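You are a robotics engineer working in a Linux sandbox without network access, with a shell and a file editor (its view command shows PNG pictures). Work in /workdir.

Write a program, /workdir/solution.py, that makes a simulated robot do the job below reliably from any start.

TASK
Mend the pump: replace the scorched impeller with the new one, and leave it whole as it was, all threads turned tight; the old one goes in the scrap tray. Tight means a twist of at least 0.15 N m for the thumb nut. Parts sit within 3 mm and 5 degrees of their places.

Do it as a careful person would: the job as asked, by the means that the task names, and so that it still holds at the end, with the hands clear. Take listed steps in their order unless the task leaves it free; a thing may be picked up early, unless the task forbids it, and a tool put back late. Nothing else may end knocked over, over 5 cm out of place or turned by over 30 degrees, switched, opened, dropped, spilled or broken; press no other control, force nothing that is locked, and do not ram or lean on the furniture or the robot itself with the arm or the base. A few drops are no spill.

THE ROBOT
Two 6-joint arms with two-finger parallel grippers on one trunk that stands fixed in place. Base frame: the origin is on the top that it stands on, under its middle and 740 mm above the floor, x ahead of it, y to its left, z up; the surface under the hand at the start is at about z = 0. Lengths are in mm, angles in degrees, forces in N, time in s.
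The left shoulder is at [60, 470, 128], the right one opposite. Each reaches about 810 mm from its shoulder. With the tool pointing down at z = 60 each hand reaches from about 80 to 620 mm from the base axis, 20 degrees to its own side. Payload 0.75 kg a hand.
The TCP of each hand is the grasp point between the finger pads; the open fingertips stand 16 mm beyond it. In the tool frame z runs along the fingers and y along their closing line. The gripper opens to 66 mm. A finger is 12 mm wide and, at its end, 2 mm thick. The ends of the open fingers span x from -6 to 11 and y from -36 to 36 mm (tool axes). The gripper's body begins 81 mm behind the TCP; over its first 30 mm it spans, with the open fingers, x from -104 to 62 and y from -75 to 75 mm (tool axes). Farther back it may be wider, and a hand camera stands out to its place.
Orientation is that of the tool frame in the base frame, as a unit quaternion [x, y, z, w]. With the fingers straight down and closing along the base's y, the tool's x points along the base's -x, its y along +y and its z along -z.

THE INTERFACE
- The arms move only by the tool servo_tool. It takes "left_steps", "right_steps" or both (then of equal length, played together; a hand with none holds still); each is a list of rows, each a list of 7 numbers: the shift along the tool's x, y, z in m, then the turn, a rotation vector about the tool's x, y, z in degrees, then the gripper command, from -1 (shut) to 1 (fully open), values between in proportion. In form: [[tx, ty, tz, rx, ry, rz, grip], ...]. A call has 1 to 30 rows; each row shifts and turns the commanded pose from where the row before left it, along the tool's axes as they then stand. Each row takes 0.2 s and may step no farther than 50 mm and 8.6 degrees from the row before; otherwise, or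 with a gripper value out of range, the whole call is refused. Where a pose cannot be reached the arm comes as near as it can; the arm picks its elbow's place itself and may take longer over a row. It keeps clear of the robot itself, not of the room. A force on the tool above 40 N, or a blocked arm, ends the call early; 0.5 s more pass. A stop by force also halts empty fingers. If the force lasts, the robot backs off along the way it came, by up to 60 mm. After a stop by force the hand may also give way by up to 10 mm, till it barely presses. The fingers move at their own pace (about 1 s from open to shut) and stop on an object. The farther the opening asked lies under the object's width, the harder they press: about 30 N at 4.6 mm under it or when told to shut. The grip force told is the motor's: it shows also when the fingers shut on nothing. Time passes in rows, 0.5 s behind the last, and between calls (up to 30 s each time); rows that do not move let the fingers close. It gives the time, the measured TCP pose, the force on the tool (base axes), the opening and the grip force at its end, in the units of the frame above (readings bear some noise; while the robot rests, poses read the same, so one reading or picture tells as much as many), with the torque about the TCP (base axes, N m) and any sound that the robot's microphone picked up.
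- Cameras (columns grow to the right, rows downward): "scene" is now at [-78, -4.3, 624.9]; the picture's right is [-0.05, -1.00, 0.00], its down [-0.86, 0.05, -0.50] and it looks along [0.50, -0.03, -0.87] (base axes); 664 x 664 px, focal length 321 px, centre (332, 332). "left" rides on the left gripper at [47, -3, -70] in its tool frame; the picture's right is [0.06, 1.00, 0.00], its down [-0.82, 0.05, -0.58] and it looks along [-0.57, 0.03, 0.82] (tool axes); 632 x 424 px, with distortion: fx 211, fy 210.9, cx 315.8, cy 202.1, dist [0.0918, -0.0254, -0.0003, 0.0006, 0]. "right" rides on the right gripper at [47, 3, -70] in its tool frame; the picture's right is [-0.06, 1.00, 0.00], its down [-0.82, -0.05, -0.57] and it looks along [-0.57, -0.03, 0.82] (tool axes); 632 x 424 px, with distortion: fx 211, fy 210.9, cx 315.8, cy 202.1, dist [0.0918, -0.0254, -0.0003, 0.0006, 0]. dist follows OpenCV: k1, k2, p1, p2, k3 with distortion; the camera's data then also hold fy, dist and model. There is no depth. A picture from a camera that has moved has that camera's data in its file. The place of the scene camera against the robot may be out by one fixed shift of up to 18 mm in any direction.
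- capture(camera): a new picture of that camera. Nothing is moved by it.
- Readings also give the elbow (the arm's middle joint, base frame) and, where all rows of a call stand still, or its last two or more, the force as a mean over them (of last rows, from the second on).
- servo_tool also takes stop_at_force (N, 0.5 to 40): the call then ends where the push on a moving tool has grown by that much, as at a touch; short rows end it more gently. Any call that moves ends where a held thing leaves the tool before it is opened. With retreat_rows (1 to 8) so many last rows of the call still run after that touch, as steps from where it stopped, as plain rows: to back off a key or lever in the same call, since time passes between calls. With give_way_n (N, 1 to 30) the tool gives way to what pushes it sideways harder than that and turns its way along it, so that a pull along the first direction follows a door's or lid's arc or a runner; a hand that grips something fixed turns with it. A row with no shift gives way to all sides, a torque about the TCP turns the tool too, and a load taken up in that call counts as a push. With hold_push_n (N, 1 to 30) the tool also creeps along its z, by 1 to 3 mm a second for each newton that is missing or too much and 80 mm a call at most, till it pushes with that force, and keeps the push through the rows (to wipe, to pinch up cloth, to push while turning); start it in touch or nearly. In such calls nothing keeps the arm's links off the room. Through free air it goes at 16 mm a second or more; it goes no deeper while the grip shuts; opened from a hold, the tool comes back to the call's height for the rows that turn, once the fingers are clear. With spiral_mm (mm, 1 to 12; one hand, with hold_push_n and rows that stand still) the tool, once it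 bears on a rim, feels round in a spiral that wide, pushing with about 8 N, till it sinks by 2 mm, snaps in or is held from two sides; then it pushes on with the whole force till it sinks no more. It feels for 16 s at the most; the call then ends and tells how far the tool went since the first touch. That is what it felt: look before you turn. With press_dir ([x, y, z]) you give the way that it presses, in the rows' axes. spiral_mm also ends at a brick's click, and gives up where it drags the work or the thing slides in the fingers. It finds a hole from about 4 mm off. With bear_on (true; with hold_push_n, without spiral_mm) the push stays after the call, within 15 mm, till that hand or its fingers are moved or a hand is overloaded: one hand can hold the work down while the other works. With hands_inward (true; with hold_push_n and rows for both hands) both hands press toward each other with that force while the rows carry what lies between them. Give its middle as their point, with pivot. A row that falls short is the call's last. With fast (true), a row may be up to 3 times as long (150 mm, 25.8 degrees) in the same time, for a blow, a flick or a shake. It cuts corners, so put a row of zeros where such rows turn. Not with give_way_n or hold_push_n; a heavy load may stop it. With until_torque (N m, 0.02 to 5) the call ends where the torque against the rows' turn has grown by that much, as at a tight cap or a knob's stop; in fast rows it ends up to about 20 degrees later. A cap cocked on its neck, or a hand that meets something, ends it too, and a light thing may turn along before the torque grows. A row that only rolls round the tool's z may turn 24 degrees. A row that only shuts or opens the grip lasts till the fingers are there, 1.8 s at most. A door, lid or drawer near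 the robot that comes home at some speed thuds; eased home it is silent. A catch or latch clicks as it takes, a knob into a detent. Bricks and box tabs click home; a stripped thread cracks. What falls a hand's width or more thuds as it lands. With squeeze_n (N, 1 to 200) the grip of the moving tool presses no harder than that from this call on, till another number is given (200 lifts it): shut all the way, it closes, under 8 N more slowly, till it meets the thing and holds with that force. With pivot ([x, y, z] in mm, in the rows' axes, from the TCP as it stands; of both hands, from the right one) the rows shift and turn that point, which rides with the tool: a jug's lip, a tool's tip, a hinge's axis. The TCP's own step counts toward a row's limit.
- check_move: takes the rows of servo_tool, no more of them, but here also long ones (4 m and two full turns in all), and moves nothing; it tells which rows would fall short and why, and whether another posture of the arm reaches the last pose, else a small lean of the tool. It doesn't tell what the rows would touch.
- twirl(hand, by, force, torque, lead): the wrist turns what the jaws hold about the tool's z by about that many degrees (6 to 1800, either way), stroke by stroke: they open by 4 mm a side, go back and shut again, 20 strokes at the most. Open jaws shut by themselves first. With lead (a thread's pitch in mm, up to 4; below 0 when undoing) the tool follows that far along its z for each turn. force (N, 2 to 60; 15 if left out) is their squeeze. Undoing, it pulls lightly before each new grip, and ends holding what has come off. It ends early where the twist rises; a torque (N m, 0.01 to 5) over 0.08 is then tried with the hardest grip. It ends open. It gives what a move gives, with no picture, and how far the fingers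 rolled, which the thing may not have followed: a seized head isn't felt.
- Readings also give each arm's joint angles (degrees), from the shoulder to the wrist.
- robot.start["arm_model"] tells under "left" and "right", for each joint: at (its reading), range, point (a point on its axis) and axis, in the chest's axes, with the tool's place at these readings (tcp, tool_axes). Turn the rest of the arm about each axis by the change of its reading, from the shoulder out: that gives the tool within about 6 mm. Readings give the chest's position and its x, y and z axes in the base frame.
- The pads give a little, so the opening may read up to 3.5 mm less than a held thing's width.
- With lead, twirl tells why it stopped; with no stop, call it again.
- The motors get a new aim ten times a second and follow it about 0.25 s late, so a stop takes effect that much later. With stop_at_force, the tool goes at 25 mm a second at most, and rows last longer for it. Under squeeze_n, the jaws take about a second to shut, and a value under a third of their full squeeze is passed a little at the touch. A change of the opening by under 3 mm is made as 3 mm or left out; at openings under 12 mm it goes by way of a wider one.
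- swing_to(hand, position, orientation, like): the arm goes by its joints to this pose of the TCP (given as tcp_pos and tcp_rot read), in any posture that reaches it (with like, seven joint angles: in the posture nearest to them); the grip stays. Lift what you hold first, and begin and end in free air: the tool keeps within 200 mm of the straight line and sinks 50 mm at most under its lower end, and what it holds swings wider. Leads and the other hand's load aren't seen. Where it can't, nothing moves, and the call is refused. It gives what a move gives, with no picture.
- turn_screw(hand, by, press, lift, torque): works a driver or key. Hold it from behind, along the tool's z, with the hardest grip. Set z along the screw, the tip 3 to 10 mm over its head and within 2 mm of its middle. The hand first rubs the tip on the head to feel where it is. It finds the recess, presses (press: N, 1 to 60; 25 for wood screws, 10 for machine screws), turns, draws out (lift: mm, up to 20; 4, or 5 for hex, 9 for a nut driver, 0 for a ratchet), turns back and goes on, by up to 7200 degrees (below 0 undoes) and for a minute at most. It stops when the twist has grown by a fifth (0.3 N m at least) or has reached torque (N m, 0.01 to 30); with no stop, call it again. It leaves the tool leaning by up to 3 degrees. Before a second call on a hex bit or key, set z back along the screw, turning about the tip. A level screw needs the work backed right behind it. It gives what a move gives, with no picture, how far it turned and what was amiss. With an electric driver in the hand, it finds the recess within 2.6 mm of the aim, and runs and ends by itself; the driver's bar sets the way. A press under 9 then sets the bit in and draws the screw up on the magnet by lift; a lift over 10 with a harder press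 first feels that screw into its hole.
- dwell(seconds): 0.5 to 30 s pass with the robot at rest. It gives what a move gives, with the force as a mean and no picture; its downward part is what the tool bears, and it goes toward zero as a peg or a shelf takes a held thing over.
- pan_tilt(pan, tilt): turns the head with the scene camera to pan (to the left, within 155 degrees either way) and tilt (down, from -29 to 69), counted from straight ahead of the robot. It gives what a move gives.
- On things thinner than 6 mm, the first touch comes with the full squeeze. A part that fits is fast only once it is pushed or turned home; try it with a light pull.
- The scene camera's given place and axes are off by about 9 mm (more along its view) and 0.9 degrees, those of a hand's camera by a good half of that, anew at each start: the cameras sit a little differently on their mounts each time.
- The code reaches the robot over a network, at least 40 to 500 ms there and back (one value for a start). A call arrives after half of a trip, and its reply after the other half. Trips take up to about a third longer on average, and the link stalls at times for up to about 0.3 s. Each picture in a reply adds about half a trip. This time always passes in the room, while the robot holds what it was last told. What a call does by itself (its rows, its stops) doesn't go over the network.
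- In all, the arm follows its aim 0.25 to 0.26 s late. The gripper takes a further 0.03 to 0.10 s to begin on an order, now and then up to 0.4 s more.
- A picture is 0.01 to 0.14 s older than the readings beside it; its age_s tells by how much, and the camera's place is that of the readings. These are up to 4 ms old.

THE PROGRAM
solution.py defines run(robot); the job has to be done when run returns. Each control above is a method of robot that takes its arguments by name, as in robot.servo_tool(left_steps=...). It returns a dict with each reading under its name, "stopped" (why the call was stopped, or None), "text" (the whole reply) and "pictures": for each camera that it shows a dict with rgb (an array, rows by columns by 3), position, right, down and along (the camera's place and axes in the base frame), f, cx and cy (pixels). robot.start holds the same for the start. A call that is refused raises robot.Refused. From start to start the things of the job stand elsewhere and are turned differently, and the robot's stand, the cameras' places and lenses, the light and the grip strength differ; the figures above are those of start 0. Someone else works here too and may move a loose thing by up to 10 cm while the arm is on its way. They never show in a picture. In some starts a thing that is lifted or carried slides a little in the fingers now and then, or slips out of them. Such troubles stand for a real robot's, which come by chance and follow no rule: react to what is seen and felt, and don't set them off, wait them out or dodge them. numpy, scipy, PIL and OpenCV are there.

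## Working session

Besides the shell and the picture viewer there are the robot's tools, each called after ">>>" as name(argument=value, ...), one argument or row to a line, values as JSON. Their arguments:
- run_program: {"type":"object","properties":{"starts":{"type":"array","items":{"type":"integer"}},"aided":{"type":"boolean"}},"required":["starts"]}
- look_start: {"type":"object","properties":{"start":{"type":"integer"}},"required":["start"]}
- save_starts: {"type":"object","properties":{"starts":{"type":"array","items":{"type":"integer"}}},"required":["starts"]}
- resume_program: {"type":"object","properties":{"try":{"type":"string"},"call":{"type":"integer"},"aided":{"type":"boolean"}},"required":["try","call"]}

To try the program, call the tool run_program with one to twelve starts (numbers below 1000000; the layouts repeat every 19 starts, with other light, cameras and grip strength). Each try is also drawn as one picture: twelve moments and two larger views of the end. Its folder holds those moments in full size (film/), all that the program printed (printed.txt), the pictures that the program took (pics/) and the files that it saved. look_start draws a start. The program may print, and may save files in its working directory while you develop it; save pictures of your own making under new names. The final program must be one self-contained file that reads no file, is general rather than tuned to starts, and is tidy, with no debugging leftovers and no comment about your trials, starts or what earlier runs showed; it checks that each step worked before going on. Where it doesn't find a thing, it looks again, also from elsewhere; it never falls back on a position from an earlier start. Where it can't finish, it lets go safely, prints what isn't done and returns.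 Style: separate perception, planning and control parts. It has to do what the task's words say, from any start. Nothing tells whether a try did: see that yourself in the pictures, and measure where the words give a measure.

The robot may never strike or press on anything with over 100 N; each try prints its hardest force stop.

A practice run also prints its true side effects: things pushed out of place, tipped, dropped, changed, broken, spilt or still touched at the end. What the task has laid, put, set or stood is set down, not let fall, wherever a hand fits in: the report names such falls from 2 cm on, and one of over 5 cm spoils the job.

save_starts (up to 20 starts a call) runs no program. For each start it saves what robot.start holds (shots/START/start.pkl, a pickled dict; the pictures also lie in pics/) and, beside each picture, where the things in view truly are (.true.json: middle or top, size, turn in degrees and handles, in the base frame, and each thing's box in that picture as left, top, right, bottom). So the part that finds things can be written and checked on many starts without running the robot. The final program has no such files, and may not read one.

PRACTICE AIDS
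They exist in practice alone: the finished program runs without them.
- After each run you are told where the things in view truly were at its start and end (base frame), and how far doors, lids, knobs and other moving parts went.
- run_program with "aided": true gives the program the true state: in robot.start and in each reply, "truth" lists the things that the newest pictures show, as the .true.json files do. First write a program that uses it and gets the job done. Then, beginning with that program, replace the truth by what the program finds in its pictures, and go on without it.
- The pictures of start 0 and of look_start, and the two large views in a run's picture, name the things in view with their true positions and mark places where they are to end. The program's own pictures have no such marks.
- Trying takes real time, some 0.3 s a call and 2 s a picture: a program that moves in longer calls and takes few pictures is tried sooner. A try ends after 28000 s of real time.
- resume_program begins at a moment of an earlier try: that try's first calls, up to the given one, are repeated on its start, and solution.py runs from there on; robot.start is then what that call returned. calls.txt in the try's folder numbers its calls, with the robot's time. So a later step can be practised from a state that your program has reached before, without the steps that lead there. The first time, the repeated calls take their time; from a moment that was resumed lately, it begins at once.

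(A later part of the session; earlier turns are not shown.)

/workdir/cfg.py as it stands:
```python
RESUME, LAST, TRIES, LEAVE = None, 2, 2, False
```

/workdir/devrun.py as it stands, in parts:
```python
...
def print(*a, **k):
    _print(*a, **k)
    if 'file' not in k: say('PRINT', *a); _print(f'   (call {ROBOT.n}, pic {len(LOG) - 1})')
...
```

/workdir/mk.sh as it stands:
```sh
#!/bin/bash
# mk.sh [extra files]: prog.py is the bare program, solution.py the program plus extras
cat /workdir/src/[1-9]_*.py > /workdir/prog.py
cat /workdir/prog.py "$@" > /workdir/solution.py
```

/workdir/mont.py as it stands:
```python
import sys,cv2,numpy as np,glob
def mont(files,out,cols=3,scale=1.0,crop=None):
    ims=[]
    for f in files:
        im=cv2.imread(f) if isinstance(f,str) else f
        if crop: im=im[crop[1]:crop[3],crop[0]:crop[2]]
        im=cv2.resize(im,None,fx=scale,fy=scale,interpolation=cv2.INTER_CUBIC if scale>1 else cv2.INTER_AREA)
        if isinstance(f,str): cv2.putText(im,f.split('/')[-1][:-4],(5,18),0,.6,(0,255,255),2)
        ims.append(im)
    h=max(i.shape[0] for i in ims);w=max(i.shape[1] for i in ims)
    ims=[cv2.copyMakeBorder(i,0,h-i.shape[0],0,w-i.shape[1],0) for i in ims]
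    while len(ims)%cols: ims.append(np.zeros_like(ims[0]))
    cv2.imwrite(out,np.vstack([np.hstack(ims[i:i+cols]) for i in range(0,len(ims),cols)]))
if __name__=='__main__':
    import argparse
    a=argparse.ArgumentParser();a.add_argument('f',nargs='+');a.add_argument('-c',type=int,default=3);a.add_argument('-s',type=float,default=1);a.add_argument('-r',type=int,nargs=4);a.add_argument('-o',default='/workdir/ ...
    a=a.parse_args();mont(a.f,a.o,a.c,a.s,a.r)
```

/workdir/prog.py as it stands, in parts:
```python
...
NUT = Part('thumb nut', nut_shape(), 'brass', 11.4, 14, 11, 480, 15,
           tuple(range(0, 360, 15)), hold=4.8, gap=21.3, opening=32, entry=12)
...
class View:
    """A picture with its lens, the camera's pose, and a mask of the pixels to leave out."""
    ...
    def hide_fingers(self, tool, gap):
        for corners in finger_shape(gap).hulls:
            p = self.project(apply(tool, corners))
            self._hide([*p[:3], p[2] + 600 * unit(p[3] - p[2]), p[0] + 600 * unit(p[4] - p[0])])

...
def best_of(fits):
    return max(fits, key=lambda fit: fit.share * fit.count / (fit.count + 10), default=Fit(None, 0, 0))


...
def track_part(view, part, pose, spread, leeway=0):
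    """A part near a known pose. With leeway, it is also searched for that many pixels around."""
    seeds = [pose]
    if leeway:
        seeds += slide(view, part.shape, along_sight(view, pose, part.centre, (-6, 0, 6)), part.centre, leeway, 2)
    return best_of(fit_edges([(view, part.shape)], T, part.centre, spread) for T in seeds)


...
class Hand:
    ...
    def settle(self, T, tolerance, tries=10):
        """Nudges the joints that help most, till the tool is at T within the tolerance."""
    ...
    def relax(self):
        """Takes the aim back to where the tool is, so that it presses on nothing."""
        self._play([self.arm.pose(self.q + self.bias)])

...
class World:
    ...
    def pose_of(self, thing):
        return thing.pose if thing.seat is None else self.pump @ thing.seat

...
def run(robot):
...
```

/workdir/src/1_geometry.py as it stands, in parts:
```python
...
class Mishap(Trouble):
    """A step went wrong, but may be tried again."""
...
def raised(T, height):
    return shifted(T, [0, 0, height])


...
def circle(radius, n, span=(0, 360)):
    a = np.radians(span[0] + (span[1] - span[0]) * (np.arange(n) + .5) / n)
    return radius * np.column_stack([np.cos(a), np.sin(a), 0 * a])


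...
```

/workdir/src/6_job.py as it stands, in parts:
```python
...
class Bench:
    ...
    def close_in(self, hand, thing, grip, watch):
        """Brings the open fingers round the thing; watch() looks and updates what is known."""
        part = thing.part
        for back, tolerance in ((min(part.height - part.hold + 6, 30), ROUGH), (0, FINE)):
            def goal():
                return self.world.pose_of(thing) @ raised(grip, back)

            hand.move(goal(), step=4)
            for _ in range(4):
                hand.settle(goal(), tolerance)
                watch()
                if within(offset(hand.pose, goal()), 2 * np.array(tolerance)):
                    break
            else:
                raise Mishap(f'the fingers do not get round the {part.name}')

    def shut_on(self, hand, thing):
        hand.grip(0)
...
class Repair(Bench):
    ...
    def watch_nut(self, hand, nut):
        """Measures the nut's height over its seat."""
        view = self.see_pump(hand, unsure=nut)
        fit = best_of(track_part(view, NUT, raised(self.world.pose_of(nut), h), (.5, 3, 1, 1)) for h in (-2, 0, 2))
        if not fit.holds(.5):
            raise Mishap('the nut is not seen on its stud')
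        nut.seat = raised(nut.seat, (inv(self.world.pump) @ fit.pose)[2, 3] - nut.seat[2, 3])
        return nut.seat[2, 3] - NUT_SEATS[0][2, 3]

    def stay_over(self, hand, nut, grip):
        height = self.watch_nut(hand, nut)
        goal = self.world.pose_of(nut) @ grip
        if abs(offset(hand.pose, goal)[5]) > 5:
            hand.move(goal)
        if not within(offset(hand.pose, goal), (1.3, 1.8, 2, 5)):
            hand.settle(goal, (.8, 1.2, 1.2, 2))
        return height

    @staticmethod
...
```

```bash
cd /workdir; cut -c1-190 runs/020_start0/trace.txt
```

```text
[0 t0 p-1] ===== 0 find the pump 
[0 t0 p-1] REST
[1 t3 p-1]   follow 11 l tip [265.86 389.85 234.26] F[ 2.5 -1.7  1.2] gap 65.9 err [-4.42  0.02  4.26] j [ 21. -27. 112.   0.  94.  21.]
[1 t3 p-1] REST
[2 t7 p-1]   follow 16 r tip [ 268.27 -390.73  232.61] F[1.8 0.5 1.4] gap 65.9 err [-1.92 -0.99  2.6 ] j [ 20. -26. 111.   1.  94.  20.]
[3 t7 p0]     findpump  0.79 409 [251.37  15.08   5.35   0.03   1.65   0.5 ]
[3 t7 p0] ENGAGE
[3 t7 p0] REST
[4 t9 p0]   roll 1 (0, 14) True twist 0.02 l tip [264.74 391.02 233.58] F[ 1.8 -0.5  1.6] gap 14.2
[6 t10 p1]   roll 1 (0, 40) True twist -0.04 l tip [264.6  391.03 233.35] F[ 1.8 -0.3  1.3] gap 40.3
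[8 t12 p2]   roll 1 (0, 66.0) True twist -0.03 l tip [264.59 391.03 233.08] F[ 1.5 -1.2  2.4] gap 65.9
[9 t12 p3] fingers 0.99 [-2.61  4.33  9.15  0.28 -0.1   0.38]
[10 t17 p3]   follow 19 l tip [252.14  17.12 181.61] F[-1.6  4.  -2.2] gap 65.9 err [ 0.63  1.9  -4.4 ] j [67. 28. 55. -1. 97.  7.]
[11 t17 p4]     pump 70 0.86 396 [34.18  2.   -0.71  0.16 -1.91  0.72]
[11 t17 p4] ===== 1 take off nut 1 p housing [273.0, 20.0, 113.0] y-90.0 t0;  impeller [230.0, 237.0, 20.0] y24.0 t0; thumb nut [327.0, 20.0, 118.0] y-90.0 t0; thumb nut [259.0, 64.0, 118.0]
[11 t17 p4] ENGAGE
[11 t17 p4] REST
[12 t19 p4]   roll 1 (0, 32) True twist 0.02 l tip [251.55  16.5  183.31] F[-1.1  2.2 -0.7] gap 32.0
[13 t20 p4]   follow 5 l tip [326.01  17.35 160.11] F[-0.1 -1.3  0.3] gap 32.0 err [-0.93  0.7   3.11] j [60. 36. 46. -2. 97. 13.]
[14 t20 p5]     pump 40 0.9 356 [-0.08  0.25 -0.2   0.11 -0.09 -0.09]
[14 t20 p5] CLOSE_IN
[15 t23 p5]   follow 8 l tip [327.65  15.88 131.94] F[ 2.2 -4.1  1. ] gap 32.0 err [ 0.74 -0.76  0.94] j [60. 36. 52. -2. 92. 13.]
[17 t25 p5]   settle 2 [ 0.74 -0.62  1.44  0.25  0.07 -0.07] [-1.   1.6 -0.6]
[18 t25 p6]     pump 0 0.88 259 [ 0.21  0.18 -0.14  0.01 -0.01 -0.16]
[18 t25 p6]     track thumb nut 0.93 67 [ 0.19 -0.13  1.46  0.1  -0.21  0.  ]
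[18 t25 p6]     track thumb nut 0.93 67 [ 0.16 -0.11 -0.49  0.11 -0.18  0.  ]
[18 t25 p6]     track thumb nut 0.93 67 [ 0.14 -0.1  -2.41  0.11 -0.17  0.  ]
[18 t25 p6]   nut height -0.54
[19 t27 p6]   follow 5 l tip [327.66  16.09 114.47] F[ 3.3 -4.4  2.3] gap 32.0 err [ 0.75 -0.55 -0.79] j [60. 36. 55. -2. 88. 13.]
[22 t30 p6]   settle 3 [-0.27  0.48 -0.68  0.52  0.38  0.  ] [-2.2  3.1 -1.8]
[23 t30 p7]     pump 0 0.86 237 [ 0.13 -0.04 -0.   -0.04  0.01 -0.11]
[23 t30 p7]     track thumb nut 0.93 67 [ 0.03 -0.11  2.28 -0.01  0.17 -0.  ]
[23 t30 p7]     track thumb nut 0.93 67 [ 0.01 -0.09  0.32  0.02  0.16  0.  ]
[23 t30 p7]     track thumb nut 0.93 67 [-0.02 -0.06 -1.61  0.03  0.17  0.  ]
[23 t30 p7]   nut height -0.26
[24 t36 p7]   roll 24 (0, 32) True twist -0.02 l tip [326.32  17.43 112.59] F[ 1.4 -2.6  0.8] gap 31.8
[25 t36 p8]     pump 0 0.88 236 [ 0.14  0.08  0.01 -0.01 -0.06  0.08]
[25 t36 p8]     track thumb nut 0.93 67 [ 0.06 -0.08  2.4   0.09 -0.06 -0.  ]
[25 t36 p8]     track thumb nut 0.93 67 [ 0.04 -0.06  0.44  0.08 -0.06 -0.  ]
[25 t36 p8]     track thumb nut 0.92 66 [ 0.03 -0.06 -1.53  0.07 -0.05  0.  ]
[25 t36 p8]   nut height 0.14
[29 t40 p8]   settle 4 [ 0.5  -0.37 -1.12  0.08 -0.07  0.01] [ 1.9 -3.2  0.2]
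[30 t46 p8]   roll 24 (0, 32) True twist -0.01 l tip [325.74  16.68 117.21] F[ 0.9 -1.5 -0.1] gap 31.8
[31 t46 p9]     pump 0 0.84 237 [-0.13  0.26  0.04  0.06  0.05  0.08]
[31 t46 p9]     track thumb nut 0.93 67 [ 0.05 -0.12  2.44 -0.    0.25 -0.  ]
[31 t46 p9]     track thumb nut 0.92 66 [ 0.03 -0.11  0.48 -0.    0.27  0.  ]
[31 t46 p9]     track thumb nut 0.92 66 [ 0.   -0.09 -1.47 -0.    0.3   0.  ]
[31 t46 p9]   nut height 0.58
[32 t53 p9]   roll 24 (0, 32) True twist 0.02 l tip [325.97  16.78 118.69] F[ 2.  -2.6  0.2] gap 31.7
[33 t53 p10]     pump 0 0.87 244 [ 0.35 -0.08  0.11 -0.08 -0.04  0.22]
[33 t53 p10]     track thumb nut 0.97 70 [ 0.03 -0.12  2.39 -0.02  0.4   0.  ]
[33 t53 p10]     track thumb nut 0.97 70 [ 0.01 -0.11  0.43  0.    0.4   0.  ]
[33 t53 p10]     track thumb nut 0.99 71 [-0.02 -0.09 -1.53  0.01  0.44  0.  ]
[33 t53 p10]   nut height 1.05
[34 t60 p10]   roll 24 (0, 32) True twist -0.01 l tip [326.08  17.08 120.76] F[-1.2  2.3 -1.8] gap 31.7
[35 t60 p11]     pump 0 0.88 255 [ 0.14  0.7  -0.12  0.05  0.01  0.5 ]
[35 t60 p11]     track thumb nut 0.96 69 [ 0.09 -0.12  2.19  0.14  0.33  0.  ]
[35 t60 p11]     track thumb nut 0.96 69 [ 0.06 -0.11  0.22  0.14  0.36  0.  ]
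[35 t60 p11]     track thumb nut 0.97 70 [ 0.04 -0.08 -1.72  0.17  0.36  0.  ]
[35 t60 p11]   nut height 1.33
[38 t63 p11]   settle 3 [ 0.1   0.56  0.47  0.14 -0.26 -0.05] [ 0.4 -2.4  1.1]
[39 t69 p11]   roll 24 (0, 32) True twist -0.01 l tip [327.15  16.74 115.89] F[ 0.3  0.5 -0.7] gap 32.3
[40 t69 p12]     pump 0 0.9 249 [ 0.   -0.09  0.2  -0.06 -0.01 -0.05]
[40 t69 p12]     track thumb nut 0.93 67 [ 0.   -0.1   2.53  0.17  0.26 -0.  ]
[40 t69 p12]     track thumb nut 0.93 67 [-0.02 -0.08  0.58  0.17  0.24  0.  ]
[40 t69 p12]     track thumb nut 0.93 67 [-0.04 -0.05 -1.37  0.18  0.28  0.  ]
[40 t69 p12]   nut height 1.87
[43 t72 p12]   settle 3 [-0.31  0.27 -0.99 -0.09 -0.3  -0.19] [-1.7  1.8 -1.6]
[44 t79 p12]   roll 24 (0, 32) True twist 0.03 l tip [328.1   15.32 120.09] F[-0.6  0.3 -0.6] gap 31.8
[45 t79 p13]     pump 0 0.88 252 [ 0.11  0.16 -0.15  0.05 -0.01  0.04]
[45 t79 p13]     track thumb nut 0.96 69 [ 0.05 -0.1   2.42 -0.    0.24  0.  ]
[45 t79 p13]     track thumb nut 0.96 69 [ 0.04 -0.08  0.45  0.03  0.24  0.  ]
[45 t79 p13]     track thumb nut 0.96 69 [ 0.02 -0.06 -1.52  0.06  0.27  0.  ]
[45 t79 p13]   nut height 2.28
[47 t81 p13]   settle 2 [-0.18  0.39 -0.36 -0.12 -0.28  0.01] [ 1.6 -3.8  1.3]
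[48 t87 p13]   roll 24 (0, 32) True twist 0.01 l tip [326.35  17.69 115.94] F[ 1.2 -2.4  0.7] gap 31.8
[49 t87 p14]     pump 0 0.84 237 [0.88 1.33 0.01 0.   0.02 1.2 ]
[49 t87 p14]     track thumb nut 0.94 66 [ 0.01 -0.11  2.41  0.36  0.33  0.  ]
[49 t87 p14]     track thumb nut 0.94 66 [-0.02 -0.09  0.44  0.39  0.35  0.  ]
[49 t87 p14]     track thumb nut 0.94 66 [-0.04 -0.07 -1.51  0.4   0.37  0.  ]
[49 t87 p14]   nut height 2.69
[53 t91 p14]   settle 4 [-0.39 -0.01 -0.86  0.03  0.03  0.13] [-0.4  1.2 -0.8]
[54 t97 p14]   roll 24 (0, 32) True twist 0.04 l tip [325.01  16.91 119.45] F[-1.6  3.3 -1.5] gap 32.2
[55 t97 p15]     pump 0 0.86 250 [ 0.2   0.01  0.02  0.02 -0.04  0.04]
[55 t97 p15]     track thumb nut 0.99 71 [ 0.09 -0.13  2.25  0.16  0.35  0.  ]
[55 t97 p15]     track thumb nut 0.97 70 [ 0.06 -0.11  0.31  0.14  0.37  0.  ]
[55 t97 p15]     track thumb nut 1.0 72 [ 0.05 -0.09 -1.66  0.17  0.38  0.  ]
[55 t97 p15]   nut height 3.03
[56 t98 p15]   settle 1 [-0.59 -0.13  0.55 -0.    0.02 -0.04] [ 2.7 -3.5  1.3]
[57 t105 p15]   roll 24 (0, 32) True twist 0.01 l tip [327.05  16.79 119.57] F[ 1.6 -3.7  0.4] gap 31.7
[58 t105 p16]     pump 0 0.87 251 [-0.41  0.11  0.05  0.01  0.04  0.  ]
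[58 t105 p16]     track thumb nut 0.96 69 [ 0.02 -0.11  2.46  0.21  0.54  0.  ]
[58 t105 p16]     track thumb nut 0.96 69 [-0.02 -0.09  0.53  0.22  0.56  0.  ]
[58 t105 p16]     track thumb nut 0.96 69 [-0.02 -0.08 -1.46  0.23  0.55  0.  ]
[58 t105 p16]   nut height 3.49
[59 t112 p16]   roll 24 (0, 32) True twist 0.01 l tip [326.9   16.4  119.16] F[ 2.2 -3.1  0.5] gap 31.8
[60 t112 p17]     pump 0 0.85 243 [ 0.45  0.04  0.01 -0.02 -0.06  0.11]
[60 t112 p17]     track thumb nut 0.92 66 [ 0.01 -0.09  2.46  0.02  0.47  0.  ]
[60 t112 p17]     track thumb nut 0.9 65 [-0.02 -0.07  0.51  0.    0.49  0.  ]
[60 t112 p17]     track thumb nut 0.92 66 [-0.04 -0.05 -1.44  0.01  0.47  0.  ]
[60 t112 p17]   nut height 3.95
[61 t119 p17]   roll 24 (0, 32) True twist 0.02 l tip [327.06  16.84 119.03] F[ 0.7 -1.9  1.1] gap 31.7
[62 t119 p18]     pump 0 0.87 248 [ 0.2  -0.13 -0.01 -0.04  0.    0.06]
[62 t119 p18]     track thumb nut 0.93 67 [-0.01 -0.13  2.39  0.2   0.42  0.  ]
[62 t119 p18]     track thumb nut 0.93 67 [-0.03 -0.1   0.44  0.22  0.41  0.  ]
[62 t119 p18]     track thumb nut 0.93 67 [-0.04 -0.1  -1.52  0.21  0.39  0.  ]
[62 t119 p18]   nut height 4.34
[63 t126 p18]   roll 24 (0, 32) True twist 0.0 l tip [326.02  16.84 118.62] F[-0.6  0.3 -1. ] gap 32.0
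[64 t126 p19]     pump 0 0.84 242 [-0.12 -0.01 -0.15  0.02 -0.02  0.03]
[64 t126 p19]     track thumb nut 0.93 67 [ 0.    0.12  2.19  0.29  0.36 -0.  ]
[64 t126 p19]     track thumb nut 0.93 67 [-0.01  0.13  0.22  0.3   0.35 -0.  ]
[64 t126 p19]     track thumb nut 0.94 68 [-0.03  0.14 -1.75  0.29  0.36  0.  ]
[64 t126 p19]   nut height 4.6
[68 t130 p19]   settle 4 [ 0.23  0.16 -0.04  0.17 -0.2  -0.07] [-2.   4.6 -1.1]
[69 t131 p19]   roll 1 (0, 0) True twist 0.01 l tip [327.09  16.89 120.07] F[-0.2  1.6  3.5] gap 21.8
[70 t132 p19]   follow 4 l tip [327.24  16.42 128.78] F[-0.5  1.9 -3. ] gap 21.8 err [ 0.12 -0.44  1.71] j [60. 35. 54. -2. 90. 15.]
[71 t134 p19]   follow 6 l tip [327.5   16.29 138.74] F[-3.1  4.5 -2.2] gap 21.8 err [ 0.28 -0.13 -2.05] j [60. 35. 52. -2. 92. 15.]
[72 t134 p20]     track thumb nut 0.92 44 [ 0.41 -0.23 -0.2  -0.11  0.71  0.  ]
[72 t134 p20] PARK
[73 t134 p21] parking [350.71 148.26  11.  ]
[74 t138 p21]   follow 11 l tip [351.1  149.73  49.98] F[ 2.7 -2.3 -1. ] gap 21.8 err [0.47 1.64 2.31] j [48. 19. 96. -3. 64. 64.]
[75 t138 p22]     track thumb nut 0.9 43 [-0.07  0.03  0.06  0.5  -0.17  0.  ]
[75 t138 p22] SET_DOWN
[76 t140 p22]   follow 5 l tip [350.48 149.44  28.47] F[ 0.9 -1.2  1.4] gap 21.8 err [-0.13  1.28  0.85] j [48. 21. 97. -2. 61. 64.]
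[77 t141 p22]   push [ 0.   0.  -2.5] l tip [350.44 149.08  26.15] F[ 0.4 -0.2  1.2] gap 21.8
[78 t142 p22]   push [ 0.   0.  -2.5] l tip [351.06 148.73  23.35] F[ 0.2 -0.2  0.7] gap 21.8
[79 t142 p22]   push [ 0.   0.  -2.5] l tip [350.84 148.95  20.57] F[ 0.5 -0.5  1. ] gap 21.8
[80 t143 p22]   push [ 0.   0.  -2.5] l tip [351.05 148.57  18.64] F[ 0.7 -0.7  0.2] gap 21.8
[81 t144 p22]   push [ 0.   0.  -2.5] l tip [351.24 148.35  15.67] F[-0.2 -0.8  5.3] gap 21.8
[82 t145 p22]   push [ 0.   0.  -2.5] l tip [351.34 148.33  15.68] F[-1.   1.3 11.2] gap 21.8
[84 t147 p22]   roll 1 (0, 32) True twist -0.02 l tip [351.58 148.35  15.85] F[ 0.9  0.5 -0.9] gap 31.8
[85 t149 p22]   follow 7 l tip [352.52 146.32  58.05] F[ 0.3  0.4 -1.9] gap 31.8 err [ 0.91 -2.01  1.  ] j [48. 19. 94. -2. 65. 64.]
[86 t149 p23]     track thumb nut 0.97 70 [-0.   -0.    0.01 -0.01  0.01  0.  ]
[86 t149 p23]     find thumb nut 0.97 70 [351.02 148.09  10.9   -0.01   0.01  16.14]
[86 t149 p23]     colour 0.84
[86 t149 p23] PRINT DONE 148.9 168
```

```bash
cd /workdir; python - <<'E'
import re
p='src/6_job.py';s=open(p).read()
s=s.replace("""            hand.settle(goal, (.8, 1.2, 1.2, 2))
        return height""","""            hand.settle(goal, (.8, 1.2, 1.2, 2))
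            hand.relax()
        return height""")
s=s.replace("""                raise Mishap(f'the fingers do not get round the {part.name}')
""","""                raise Mishap(f'the fingers do not get round the {part.name}')
        hand.relax()
""")
s=s.replace("""        fit = best_of(track_part(view, NUT, raised(self.world.pose_of(nut), h), (.5, 3, 1, 1)) for h in (-2, 0, 2))
""","""        fit = track_part(view, NUT, self.world.pose_of(nut), (.5, 5, 1, 1))
""")
open(p,'w').write(s)
E
echo "RESUME, LAST, TRIES, LEAVE = None, 99, 3, True" > cfg.py; ./mk.sh devrun.py cfg.py
```

```text
(no output)
```

>>> run_program(
  starts=[0,1,2,4,9,18],
  aided=true,
)

```text
start 0: the program ran to its end; ended at 1185 s after 853 calls; force stops 0; side effects: none; picture: runs/021_start0/film.png
truly, at the start (base frame, mm): pump housing middle [273.0, 20.0, 113.0], turned -90.0 degrees; new impeller middle [230.0, 237.0, 20.0], turned 24.0 degrees; thumb nut middle [327.0, 20.0, 118.0], turned -90.0 degrees; thumb nut middle [259.0, 64.0, 118.0], turned -90.0 degrees; thumb nut middle [259.0, -23.0, 118.0], turned -90.0 degrees; scorched impeller middle [279.0, 20.0, 98.0], turned -90.0 degrees; pump scrap top [281.0, -195.0, 15.0], turned -90.0 degrees; pump motor middle [280.0, 20.0, 67.0], turned -90.0 degrees; scrap tray middle [281.0, -195.0, 25.0], turned -90.0 degrees; pump job board middle [341.0, 20.0, 17.0], turned -90.0 degrees; pump leaflet middle [611.0, -250.0, 133.0], turned -90.0 degrees
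truly, at the end (base frame, mm): pump housing middle [273.0, 21.0, 113.0], turned -89.0 degrees; new impeller middle [279.0, 21.0, 98.0], turned 1.0 degrees; thumb nut middle [327.0, 22.0, 118.0], turned 43.0 degrees; thumb nut middle [258.0, 64.0, 118.0], turned -90.0 degrees; thumb nut middle [259.0, -23.0, 118.0], turned -77.0 degrees; scorched impeller middle [286.0, -196.0, 24.0], turned -90.0 degrees; pump scrap top [281.0, -195.0, 15.0], turned -90.0 degrees; scrap tray middle [281.0, -195.0, 25.0], turned -90.0 degrees; pump leaflet middle [611.0, -250.0, 133.0], turned -90.0 degrees; pump motor middle [280.0, 21.0, 67.0], turned -89.0 degrees
0 find the pump call 0 | 1 take off nut 1 call 11 | 2 take off nut 2 call 83 | 3 take off nut 3 call 141 | 4 take off the housing call 214 | 5 put the scorched impeller in the tray call 243 | the scorched impeller is not seen where it was put; trying again
   (call 300, pic 79)
6 fit the new impeller call 325 | 7 put the housing back call 387 | 8 tighten nut 1 call 494 | 9 tighten nut 2 call 602 | 10 tighten nut 3 call 726 | 11 check the pump call 847 | DONE 1173.2 1402
   (call 849, pic 233)

start 1: the program ran to its end; ended at 618 s after 339 calls; force stops 1, the hardest at 51 N; side effects: none; picture: runs/021_start1/film.png
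truly, at the start (base frame, mm): pump housing middle [273.0, -80.0, 113.0], turned -90.0 degrees; new impeller middle [203.0, 127.0, 20.0], turned 154.0 degrees; thumb nut middle [327.0, -80.0, 118.0], turned -90.0 degrees; thumb nut middle [259.0, -36.0, 118.0], turned -90.0 degrees; thumb nut middle [259.0, -123.0, 118.0], turned -90.0 degrees; scorched impeller middle [279.0, -80.0, 98.0], turned -90.0 degrees; pump scrap top [281.0, -295.0, 15.0], turned -90.0 degrees; pump motor middle [280.0, -80.0, 67.0], turned -90.0 degrees; pump job board middle [341.0, -80.0, 17.0], turned -90.0 degrees; scrap tray middle [281.0, -295.0, 25.0], turned -90.0 degrees; pump leaflet middle [616.0, -415.0, 133.0], turned -90.0 degrees
truly, at the end (base frame, mm): pump housing middle [417.0, -339.0, 39.0], turned -121.0 degrees; new impeller middle [203.0, 127.0, 20.0], turned 154.0 degrees; thumb nut middle [430.0, -66.0, 18.0], turned -31.0 degrees; thumb nut middle [400.0, -164.0, 18.0], turned -122.0 degrees; thumb nut middle [389.0, -233.0, 18.0], turned -53.0 degrees; scorched impeller middle [281.0, -288.0, 24.0], turned -90.0 degrees; pump scrap top [281.0, -295.0, 15.0], turned -90.0 degrees; scrap tray middle [281.0, -295.0, 25.0], turned -90.0 degrees; pump motor middle [279.0, -83.0, 67.0], turned -90.0 degrees; pump job board middle [341.0, -80.0, 17.0], turned -90.0 degrees; pump leaflet middle [654.0, -430.0, 133.0], turned -90.0 degrees
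0 find the pump call 0 | 1 take off nut 1 call 11 | 2 take off nut 2 call 71 | 3 take off nut 3 call 136 | 4 take off the housing call 196 | the housing is not seen where it was put; trying again
   (call 225, pic 68)
5 put the scorched impeller in the tray call 229 | the scorched impeller is not seen where it was put; trying again
   (call 255, pic 75)
the right arm was stopped: stopped in row 20 (right hand): the force on the tool passed its limit at 51 N (the readings are from after the stop); the commanded pose is now the measured one; trying again
   (call 298, pic 94)
GIVING UP the pump is not seen from above
   (call 335, pic 110)

start 2: the program ran to its end; ended at 542 s after 352 calls; force stops 0; side effects: none; picture: runs/021_start2/film.png
truly, at the start (base frame, mm): pump housing middle [273.0, -130.0, 113.0], turned -90.0 degrees; new impeller middle [191.0, 83.0, 20.0], turned 159.0 degrees; thumb nut middle [327.0, -130.0, 118.0], turned -90.0 degrees; thumb nut middle [259.0, -87.0, 118.0], turned -90.0 degrees; thumb nut middle [259.0, -174.0, 118.0], turned -90.0 degrees; pump scrap top [281.0, -345.0, 15.0], turned -90.0 degrees; scrap tray middle [281.0, -345.0, 25.0], turned -90.0 degrees; pump leaflet middle [611.0, -400.0, 133.0], turned -90.0 degrees; pump motor middle [280.0, -130.0, 67.0], turned -90.0 degrees; pump job board middle [341.0, -130.0, 17.0], turned -90.0 degrees
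truly, at the end (base frame, mm): pump housing middle [293.0, 35.0, 44.0], turned -92.0 degrees; new impeller middle [278.0, -131.0, 98.0], turned -180.0 degrees; thumb nut middle [428.0, -104.0, 18.0], turned 137.0 degrees; thumb nut middle [386.0, -23.0, 18.0], turned 0.0 degrees; thumb nut middle [387.0, -234.0, 18.0], turned 7.0 degrees; scorched impeller middle [281.0, -343.0, 24.0], turned -90.0 degrees; pump scrap top [281.0, -345.0, 15.0], turned -90.0 degrees; scrap tray middle [281.0, -345.0, 25.0], turned -90.0 degrees; pump motor middle [279.0, -131.0, 67.0], turned -90.0 degrees; pump job board middle [341.0, -130.0, 17.0], turned -90.0 degrees; pump leaflet middle [611.0, -400.0, 133.0], turned -90.0 degrees
0 find the pump call 0 | 1 take off nut 1 call 11 | 2 take off nut 2 call 75 | 3 take off nut 3 call 141 | 4 take off the housing call 217 | 5 put the scorched impeller in the tray call 241 | 6 fit the new impeller call 273 | 7 put the housing back call 341 | GIVING UP the pump is not seen from above
   (call 348, pic 97)

start 4: the program ran to its end; ended at 673 s after 401 calls; force stops 0; side effects: none; picture: runs/021_start4/film.png
truly, at the start (base frame, mm): pump housing middle [273.0, 20.0, 113.0], turned -90.0 degrees; new impeller middle [166.0, 72.0, 14.0], turned -67.0 degrees; thumb nut middle [327.0, 20.0, 118.0], turned -90.0 degrees; thumb nut middle [259.0, 63.0, 118.0], turned -90.0 degrees; thumb nut middle [259.0, -24.0, 118.0], turned -90.0 degrees; pump scrap top [281.0, -195.0, 15.0], turned -90.0 degrees; scrap tray middle [281.0, -195.0, 25.0], turned -90.0 degrees; pump motor middle [280.0, 20.0, 67.0], turned -90.0 degrees; pump job board middle [341.0, 20.0, 17.0], turned -90.0 degrees; pump leaflet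 middle [611.0, -250.0, 133.0], turned -90.0 degrees
truly, at the end (base frame, mm): pump housing middle [385.0, 258.0, 39.0], turned -62.0 degrees; new impeller middle [165.0, 72.0, 14.0], turned -68.0 degrees; thumb nut middle [333.0, 160.0, 18.0], turned 77.0 degrees; thumb nut middle [409.0, 89.0, 18.0], turned -1.0 degrees; thumb nut middle [260.0, 203.0, 18.0], turned 6.0 degrees; scorched impeller middle [278.0, -191.0, 24.0], turned -91.0 degrees; pump scrap top [281.0, -195.0, 15.0], turned -90.0 degrees; scrap tray middle [281.0, -195.0, 25.0], turned -90.0 degrees; pump leaflet middle [650.0, -255.0, 133.0], turned -89.0 degrees; pump motor middle [278.0, 20.0, 67.0], turned -90.0 degrees
0 find the pump call 0 | 1 take off nut 1 call 11 | 2 take off nut 2 call 84 | 3 take off nut 3 call 140 | 4 take off the housing call 211 | the housing is not seen where it was put; trying again
   (call 239, pic 68)
5 put the scorched impeller in the tray call 243 | the right arm was stopped: stopped in row 5 (right hand): the held thing left the tool; the commanded pose is now the measured one; trying again
   (call 265, pic 76)
the scorched impeller is not seen where it was put; trying again
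   (call 303, pic 82)
GIVING UP the scorched impeller does not stay put
   (call 397, pic 127)

start 9: the program ran to its end; ended at 595 s after 334 calls; force stops 0; side effects: none; picture: runs/021_start9/film.png
truly, at the start (base frame, mm): pump housing middle [273.0, 20.0, 113.0], turned -90.0 degrees; new impeller middle [170.0, -21.0, 15.0], turned -164.0 degrees; thumb nut middle [327.0, 20.0, 118.0], turned -90.0 degrees; thumb nut middle [259.0, 63.0, 118.0], turned -90.0 degrees; thumb nut middle [259.0, -24.0, 118.0], turned -90.0 degrees; scorched impeller middle [279.0, 20.0, 98.0], turned -90.0 degrees; pump scrap top [281.0, -195.0, 15.0], turned -90.0 degrees; pump motor middle [280.0, 20.0, 67.0], turned -90.0 degrees; scrap tray middle [281.0, -195.0, 25.0], turned -90.0 degrees; pump job board middle [341.0, 20.0, 17.0], turned -90.0 degrees; pump leaflet middle [618.0, -232.0, 133.0], turned -89.0 degrees
truly, at the end (base frame, mm): pump housing middle [370.0, 262.0, 39.0], turned -61.0 degrees; new impeller middle [170.0, -22.0, 15.0], turned -164.0 degrees; thumb nut middle [385.0, 129.0, 18.0], turned -18.0 degrees; thumb nut middle [315.0, 167.0, 18.0], turned -131.0 degrees; thumb nut middle [421.0, 56.0, 18.0], turned 46.0 degrees; scorched impeller middle [280.0, -196.0, 24.0], turned -91.0 degrees; pump scrap top [281.0, -195.0, 15.0], turned -90.0 degrees; scrap tray middle [281.0, -195.0, 25.0], turned -90.0 degrees; pump motor middle [278.0, 18.0, 67.0], turned -90.0 degrees; pump leaflet middle [643.0, -220.0, 133.0], turned -87.0 degrees
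0 find the pump call 0 | 1 take off nut 1 call 11 | 2 take off nut 2 call 78 | 3 take off nut 3 call 131 | the thumb nut is not seen where it was put; trying again
   (call 218, pic 62)
4 take off the housing call 222 | 5 put the scorched impeller in the tray call 255 | the scorched impeller is not seen where it was put; trying again
   (call 289, pic 80)
GIVING UP the scorched impeller is not found
   (call 330, pic 98)

start 18: the program ran to its end; ended at 578 s after 352 calls; force stops 0; side effects: none; picture: runs/021_start18/film.png
truly, at the start (base frame, mm): pump housing middle [273.0, 20.0, 113.0], turned -90.0 degrees; new impeller middle [178.0, 132.0, 18.0], turned -4.0 degrees; thumb nut middle [327.0, 20.0, 118.0], turned -90.0 degrees; thumb nut middle [259.0, 63.0, 118.0], turned -90.0 degrees; thumb nut middle [259.0, -24.0, 118.0], turned -90.0 degrees; pump scrap top [281.0, -195.0, 15.0], turned -90.0 degrees; scrap tray middle [281.0, -195.0, 25.0], turned -90.0 degrees; pump motor middle [280.0, 20.0, 67.0], turned -90.0 degrees; pump job board middle [341.0, 20.0, 17.0], turned -90.0 degrees; pump leaflet middle [611.0, -250.0, 133.0], turned -90.0 degrees
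truly, at the end (base frame, mm): pump housing middle [381.0, 258.0, 39.0], turned -59.0 degrees; new impeller middle [177.0, 132.0, 18.0], turned -4.0 degrees; thumb nut middle [391.0, 118.0, 18.0], turned 58.0 degrees; thumb nut middle [340.0, 161.0, 18.0], turned -48.0 degrees; thumb nut middle [428.0, 42.0, 18.0], turned 49.0 degrees; scorched impeller middle [282.0, -191.0, 24.0], turned -90.0 degrees; pump scrap top [281.0, -195.0, 15.0], turned -90.0 degrees; scrap tray middle [281.0, -195.0, 25.0], turned -90.0 degrees; pump motor middle [278.0, 24.0, 67.0], turned -89.0 degrees; pump leaflet middle [652.0, -238.0, 133.0], turned -90.0 degrees
0 find the pump call 0 | 1 take off nut 1 call 11 | 2 take off nut 2 call 78 | 3 take off nut 3 call 147 | 4 take off the housing call 228 | 5 put the scorched impeller in the tray call 260 | the scorched impeller is not seen where it was put; trying again
   (call 307, pic 81)
GIVING UP the scorched impeller is not found
   (call 348, pic 99)
```

```bash
cd /workdir; cat > lv.py <<'E'
import pickle,sys,glob,cv2,numpy as np,argparse
from mont import mont
def load(run): return pickle.load(open(glob.glob(f'/workdir/runs/{run}/log.pkl')[0],'rb'))
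def pic(l):
    p=dict(l['pic']);p['rgb']=cv2.imdecode(p['rgb'],1);return p
def getview(l):
    import prog
    v=prog.View(pic(l))
    if 'pose' in l: v.pose=l['pose']@l['mount'];v.hide_fingers(l['pose'],l['gap'])
    return v
def show(items,cols=3,scale=1,crop=None,fits=True):
    ims=[]
    for name,l in items:
        im=pic(l)['rgb'][:,:,::-1].copy();o=np.zeros(2)
        if crop: im=im[crop[1]:crop[3],crop[0]:crop[2]];o=np.array(crop[:2])
        im=cv2.resize(im,None,fx=scale,fy=scale,interpolation=cv2.INTER_CUBIC if scale>1 else cv2.INTER_AREA)
        txt=''
        for f,col in zip(l['fits'][-3:] if fits else [],[(0,0,255),(255,0,255),(0,255,255)]):
            for p in f['pix']:
                q=(p-o+.5)*scale-.5;cv2.circle(im,(int(q[0]*16),int(q[1]*16)),14,col,-1,cv2.LINE_AA,4)
            txt+=f" {f['share']:.2f}"
        cv2.putText(im,f"{name} {l['where'][-40:]}{txt}",(3,14),0,.45,(0,255,255),1);ims.append(im)
    mont(ims,'/workdir/v/a.png',cols)
if __name__=='__main__':
    a=argparse.ArgumentParser();a.add_argument('i',nargs='+');a.add_argument('-c',type=int,default=3);a.add_argument('-s',type=float,default=1);a.add_argument('-r',type=int,nargs=4);a.add_argument('-n',action='store_true')
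    a=a.parse_args();items=[]
    for x in a.i:
        if '_' in x: L=load(x);run=x
        else: items.append((run[-3:]+':'+x,L[int(x)]))
    show(items,a.c,a.s,a.r,not a.n)
E
cat > tr.sh <<'E'
#!/bin/bash
# tr.sh RUN from to : trace lines by call number
awk -v a=$2 -v b=$3 '{n=substr($1,2)+0; if(n>=a&&n<=b) print}' /workdir/runs/$1/trace.txt | cut -c1-${4:-170}
E
chmod +x tr.sh
python - <<'E'
from lv import *
for s in (1,4,9,18):
    L=load(f'021_start{s}');prev=None
    for i,l in enumerate(L):
        for t in l['truth'] or []:
            if t['name']=='pump leaflet':
                if prev!=t['centre']: print(s,i,l['n'],t['centre'],l['where'])
                prev=t['centre']
E
./tr.sh 021_start1 222 300 | grep -v 'track\|push\|settle'
```

```text
1 0 3 [616.0, -415.0, 133.0] begin>survey>head_turns>scene
1 79 267 [639.0, -427.0, 133.0] scrap_old_impeller>fetch>pick_up>search>spot
1 80 269 [640.0, -427.0, 133.0] scrap_old_impeller>fetch>pick_up>search>spot
1 87 283 [670.0, -430.0, 142.0] scrap_old_impeller>fetch>pick_up>search>spot
1 88 285 [654.0, -429.0, 133.0] scrap_old_impeller>fetch>pick_up>search>spot
1 95 304 [654.0, -431.0, 133.0] scrap_old_impeller>fetch>pick_up>spot
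1 98 310 [675.0, -433.0, 144.0] scrap_old_impeller>fetch>pick_up>search>spot
1 99 312 [654.0, -430.0, 133.0] scrap_old_impeller>fetch>pick_up>search>spot
4 0 3 [611.0, -250.0, 133.0] begin>survey>head_turns>scene
4 86 315 [650.0, -255.0, 133.0] scrap_old_impeller>fetch>pick_up>search>spot
9 0 3 [618.0, -232.0, 133.0] begin>survey>head_turns>scene
9 83 299 [643.0, -221.0, 133.0] scrap_old_impeller>fetch>pick_up>search>spot
9 84 301 [643.0, -220.0, 133.0] scrap_old_impeller>fetch>pick_up>search>spot
18 0 3 [611.0, -250.0, 133.0] begin>survey>head_turns>scene
18 84 317 [658.0, -242.0, 139.0] scrap_old_impeller>fetch>pick_up>search>spot
18 85 319 [652.0, -238.0, 133.0] scrap_old_impeller>fetch>pick_up>search>spot
[223 t428 p67]   roll 1 (0, 42) True twist 0.02 r tip [ 419.75 -339.05   44.15] F[0.4 0.3 0.5] gap 42.0
[224 t431 p67]   follow 10 r tip [ 420.22 -339.07  101.15] F[-0.4  0.3 -2.8] gap 42.0 err [ 0.42 -0.1   0.99] j [ 18.   8. 102.   4.  70. -36.]
[225 t431 p68]     find housing 0.5 145 [ 423.51 -338.4    10.78    0.29   -0.04 -144.82]
[225 t431 p68]     find housing 0.46 70 [ 502.73 -391.18   27.58  -26.79   29.79 -126.63]
[225 t431 p68] PRINT the housing is not seen where it was put; trying again
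[225 t431 p68] RECOVER
[227 t435 p68]   roll 1 (0, 52.0) True twist 0.03 r tip [ 420.97 -338.2   102.56] F[-0.2 -0.1 -0.7] gap 51.9
[228 t438 p68]   follow 12 r tip [ 421.36 -338.16  148.06] F[-0.7 -0.4 -2.4] gap 51.9 err [0.36 0.   0.5 ] j [ 18.   5.  96.   4.  78. -35.]
[229 t438 p69]     find housing 0.74 209 [ 425.08 -337.55   10.9     0.15   -0.67  -29.24]
[229 t438 p69]     colour 0.85
[229 t438 p69] ===== 5 put the scorched impeller in the tray p housing [417.0, -339.0, 39.0] y-121.0 t0;  impeller [203.0, 127.0, 20.0] y154.0 t0; thumb nut [430.0, -66.0
[229 t438 p69] ENGAGE
[229 t438 p69] REST
[230 t440 p69]   roll 1 (0, 52) True twist 0.01 r tip [ 421.72 -338.06  148.76] F[-0.6  0.2 -1.4] gap 51.9
[231 t444 p69]   follow 17 r tip [272.17 -77.68 136.16] F[-0.8  0.   0.5] gap 51.9 err [-0.37 -1.83 -2.14] j [ 60.  16.  82.   2.  79. -23.]
[232 t444 p70]     pump 40 0.81 291 [-0.13  0.18 -0.31  0.13  0.    0.1 ]
[232 t444 p70] CLOSE_IN
[233 t447 p70]   follow 7 r tip [274.66 -75.37 112.58] F[0.2 0.9 2. ] gap 51.9 err [2.07 0.45 0.28] j [ 60.  18.  85.   2.  75. -24.]
[235 t448 p71]     pump 0 0.79 249 [ 0.33 -0.28  0.31 -0.13 -0.1  -0.25]
[236 t450 p71]   follow 6 r tip [274.3  -75.14  92.75] F[ 0.5 -0.4  0.3] gap 51.9 err [1.85 0.53 0.45] j [ 60.  19.  88.   3.  71. -24.]
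[240 t452 p72]     pump 0 0.75 202 [ 0.54 -0.23 -0.12 -0.1  -0.03 -0.17]
[242 t455 p72]   roll 1 (0, 0) True twist 0.01 r tip [272.26 -75.77  92.7 ] F[ 0.4  0.9 -0.4] gap 41.8
[242 t455 p72] DRAW_OFF
[243 t456 p72] REPLY None ['heard: pop']
[243 t456 p72]   follow 4 r tip [270.68 -77.32  96.78] F[-1.5 -3.1 -3.5] gap 41.8 err [-1.49 -1.37 -2.91] j [ 60.  18.  87.   3.  73. -24.]
[244 t460 p72]   follow 14 r tip [272.07 -75.99 129.87] F[-1.1 -0.2 -1.9] gap 41.8 err [-0.22 -0.09 -1.52] j [ 60.  17.  83.   3.  78. -23.]
[246 t464 p73]   follow 13 r tip [ 281.4  -280.71   67.4 ] F[2.2 2.  0.4] gap 41.8 err [0.66 3.06 4.52] j [ 37.  -7. 126.   4.  58. -47.]
[247 t464 p74]     colour 0.89
[247 t464 p74] SET_DOWN
[248 t466 p74]   follow 9 r tip [ 276.81 -282.6    24.55] F[ 0.7 -0.2  1.2] gap 41.8 err [-0.29  1.05  0.34] j [ 38.  -2. 131.   5.  50. -48.]
[253 t471 p74]   roll 1 (0, 52) True twist 0.01 r tip [ 276.76 -282.96   18.97] F[ 0.2  0.4 -0.9] gap 51.9
[254 t473 p74]   follow 8 r tip [ 277.24 -282.93   66.43] F[ 0.1 -0.4 -2.7] gap 51.9 err [ 0.39 -0.14  1.46] j [ 38.  -7. 127.   5.  58. -47.]
[255 t473 p75]     find scorched impeller 0.67 76 [ 277.71 -281.82   13.85   -5.97    9.56 -173.74]
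[255 t473 p75]     colour 0.37
[255 t473 p75] PRINT the scorched impeller is not seen where it was put; trying again
[255 t473 p75] RECOVER
[257 t476 p75]   roll 1 (0, 61.9) True twist -0.02 r tip [ 277.42 -282.59   67.29] F[-0.1  0.6 -0.4] gap 61.8
[258 t479 p75]   follow 12 r tip [ 277.21 -282.73  113.36] F[ 0.2  0.3 -1.7] gap 61.8 err [-0.21 -0.2   1.07] j [ 37. -12. 122.   4.  68. -47.]
[258 t479 p75] PICK_UP
[258 t479 p75] ENGAGE
[258 t479 p75] REST
[259 t480 p75]   roll 1 (0, 52) True twist -0.02 r tip [ 277.93 -283.07  116.19] F[ 0.8  0.9 -0.6] gap 51.9
[260 t481 p75]   follow 3 r tip [ 275.94 -282.87   64.4 ] F[-0.2 -0.8  0.6] gap 51.9 err [-0.55  0.37 -0.08] j [ 38.  -7. 128.   4.  58. -46.]
[261 t481 p76]     find scorched impeller 0.62 71 [ 277.57 -281.27   14.27   -0.2    -0.    171.76]
[261 t481 p76]     colour 0.38
[261 t481 p76] SEARCH
[261 t481 p76] REST
[261 t481 p76] REST
[262 t485 p76]   follow 13 r tip [ 267.78 -390.49  231.38] F[ 0.1  0.9 -1.7] gap 51.9 err [-2.3  -0.59  1.38] j [ 17. -26. 111.   4.  94.  25.]
[263 t485 p77] ENGAGE
[263 t485 p77] REST
[264 t488 p77]   follow 9 r tip [ 282.01 -278.75   96.1 ] F[-2.2 -1.7 -1.7] gap 51.9 err [-1.08 -0.38 -1.9 ] j [ 38.  -8. 122.   4.  66.  45.]
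[265 t488 p78] ENGAGE
[265 t488 p78] REST
[266 t492 p78]   follow 17 r tip [ 567.78 -444.28   94.39] F[-6.1 -0.1 -0.2] gap 51.7 err [-2.04  0.26 -3.61] j [ 1. 34. 62.  4. 85. 54.]
[267 t492 p79]     find scorched impeller 0.45 49 [ 588.62 -459.85   14.08  -14.04  -33.02  174.99]
[267 t492 p79] ENGAGE
[267 t492 p79] REST
[268 t498 p79]   follow 18 r tip [ 301.08 -226.7    99.49] F[ 1.7  2.3 -0.8] gap 51.9 err [ 2.3  -0.32  1.49] j [ 43.  -0. 112.   3.  67.  50.]
[269 t498 p80] ENGAGE
[269 t498 p80] REST
[270 t500 p80]   follow 8 r tip [ 303.23 -374.52  100.9 ] F[ 2.7  0.9 -0.3] gap 51.9 err [1.74 1.74 2.9 ] j [ 18. -14. 127.   4.  67.  70.]
[271 t500 p81] ENGAGE
[271 t500 p81] REST
[272 t503 p81]   follow 10 r tip [ 179.68 -230.59   96.27] F[-0.7 -2.6 -0.9] gap 51.9 err [ 0.87 -1.93 -1.73] j [ 61. -14. 128.   2.  64.  69.]
[273 t503 p82]     find scorched impeller 0.84 92 [ 274.29 -280.14   13.8     0.05    0.04   91.11]
[273 t503 p82]     colour 0.23
[273 t503 p82] ENGAGE
[273 t503 p82] REST
[274 t506 p82]   follow 8 r tip [ 182.23 -376.77  101.86] F[1.8 1.4 0.5] gap 51.9 err [0.49 1.51 3.86] j [ 32. -39. 145.   4.  72.  83.]
[275 t506 p83]     find scorched impeller 0.75 82 [ 273.46 -276.19   17.52   -0.1    -0.12   92.04]
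[275 t506 p83]     colour 0.57
[275 t506 p83] ENGAGE
[275 t506 p83] REST
[276 t509 p83]   follow 8 r tip [ 272.96 -277.04   63.44] F[-2.2 -1.5 -0.4] gap 51.9 err [-0.3  -0.68 -3.08] j [ 40.  -6. 127.   4.  59.  44.]
[277 t509 p84]     find scorched impeller 0.86 95 [ 276.97 -281.81   13.96    0.18   -0.06 -178.75]
[277 t509 p84]     colour 0.25
[277 t509 p84] SEARCH
[277 t509 p84] REST
[277 t509 p84] REST
[278 t512 p84]   follow 11 r tip [ 268.71 -391.45  230.82] F[ 0.8  0.2 -2.9] gap 51.9 err [-1.38 -1.59  0.82] j [ 17. -26. 111.   4.  94.  25.]
[279 t512 p85] ENGAGE
[279 t512 p85] REST
[280 t515 p85]   follow 9 r tip [ 281.9  -279.57   95.58] F[-2.3 -2.  -0.6] gap 51.9 err [-1.72 -0.97 -2.43] j [ 38.  -8. 122.   4.  66.  44.]
[281 t515 p86] ENGAGE
[281 t515 p86] REST
[282 t520 p86]   follow 19 r tip [ 594.03 -449.75  101.59] F[-23.6   3.1  11.3] gap 50.2 err [-5.12 12.14  3.59] j [ 0. 42. 48.  4. 93. 51.]
[283 t520 p87]     find scorched impeller 0.46 53 [ 611.79 -475.69    3.27   -0.03   22.7   176.29]
[283 t520 p87] ENGAGE
[283 t520 p87] REST
[284 t525 p87]   follow 19 r tip [ 302.76 -225.76   97.78] F[2.3 2.4 0.6] gap 51.9 err [ 3.94  0.59 -0.22] j [ 43.   0. 112.   3.  66.  51.]
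[285 t525 p88] ENGAGE
[285 t525 p88] REST
[286 t528 p88]   follow 8 r tip [ 303.75 -375.53   99.57] F[4.  1.2 0.3] gap 51.9 err [2.17 0.76 1.57] j [ 18. -14. 127.   4.  67.  70.]
[287 t528 p89] ENGAGE
[287 t528 p89] REST
[288 t531 p89]   follow 10 r tip [ 181.43 -229.81   95.36] F[-1.6 -2.7 -0.3] gap 51.9 err [ 2.57 -1.12 -2.64] j [ 61. -14. 127.   2.  64.  69.]
[289 t531 p90]     find scorched impeller 0.82 89 [ 274.37 -279.82   13.73    0.04    0.06   91.25]
[289 t531 p90]     colour 0.23
[289 t531 p90] ENGAGE
[289 t531 p90] REST
[290 t534 p90]   follow 8 r tip [ 183.14 -377.05  101.21] F[2.5 1.8 0.3] gap 51.9 err [1.43 1.25 3.2 ] j [ 32. -39. 144.   4.  72.  84.]
[291 t534 p91]     find scorched impeller 0.72 78 [ 273.48 -276.26   17.52   -0.07   -0.17   92.01]
[291 t534 p91]     colour 0.55
[291 t534 p91] ENGAGE
[291 t534 p91] REST
[292 t536 p91]   follow 7 r tip [ 273.31 -277.01   63.27] F[-2.6 -1.7 -1.1] gap 51.9 err [-0.   -0.54 -3.26] j [ 40.  -6. 127.   3.  59.  44.]
[293 t536 p92]     find scorched impeller 0.85 94 [ 276.91 -282.06   13.78    0.16   -0.09 -178.94]
[293 t536 p92]     colour 0.23
[293 t536 p92] SEARCH
[293 t536 p92] REST
[293 t536 p92] REST
[294 t540 p92]   follow 11 r tip [ 269.56 -391.77  230.58] F[-0.3  0.3 -2.7] gap 51.9 err [-0.57 -1.93  0.58] j [ 17. -26. 111.   4.  94.  25.]
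[295 t540 p93] ENGAGE
[295 t540 p93] REST
[296 t542 p93]   follow 9 r tip [ 282.56 -278.02   95.78] F[-2.  -2.2 -1. ] gap 51.9 err [-1.02 -0.34 -2.22] j [ 38.  -8. 122.   4.  66.  45.]
[297 t542 p94] ENGAGE
[297 t542 p94] REST
[298 t548 p94] REPLY stopped in row 20 (right hand): the force on the tool passed its limit at 51 N (the readings are from after the stop); the commanded pose is now the 
[298 t548 p94] PRINT the right arm was stopped: stopped in row 20 (right hand): the force on the tool passed its limit at 51 N (the readings are from after the stop); the
[298 t548 p94] RECOVER
[299 t549 p94] REPLY None ['stops so far: 1, the hardest at 51 N']
[300 t550 p94] REPLY None ['stops so far: 1, the hardest at 51 N']
[300 t550 p94]   roll 1 (0, 58.8) True twist -0.01 r tip [ 591.66 -437.6   113.8 ] F[-4.6 -0.4  4.5] gap 58.1
```

```bash
cd /workdir; python lv.py 021_start1 68 75 94 021_start4 68 76 82 021_start9 62 80 021_start2 95
```

```text
(no output)
```

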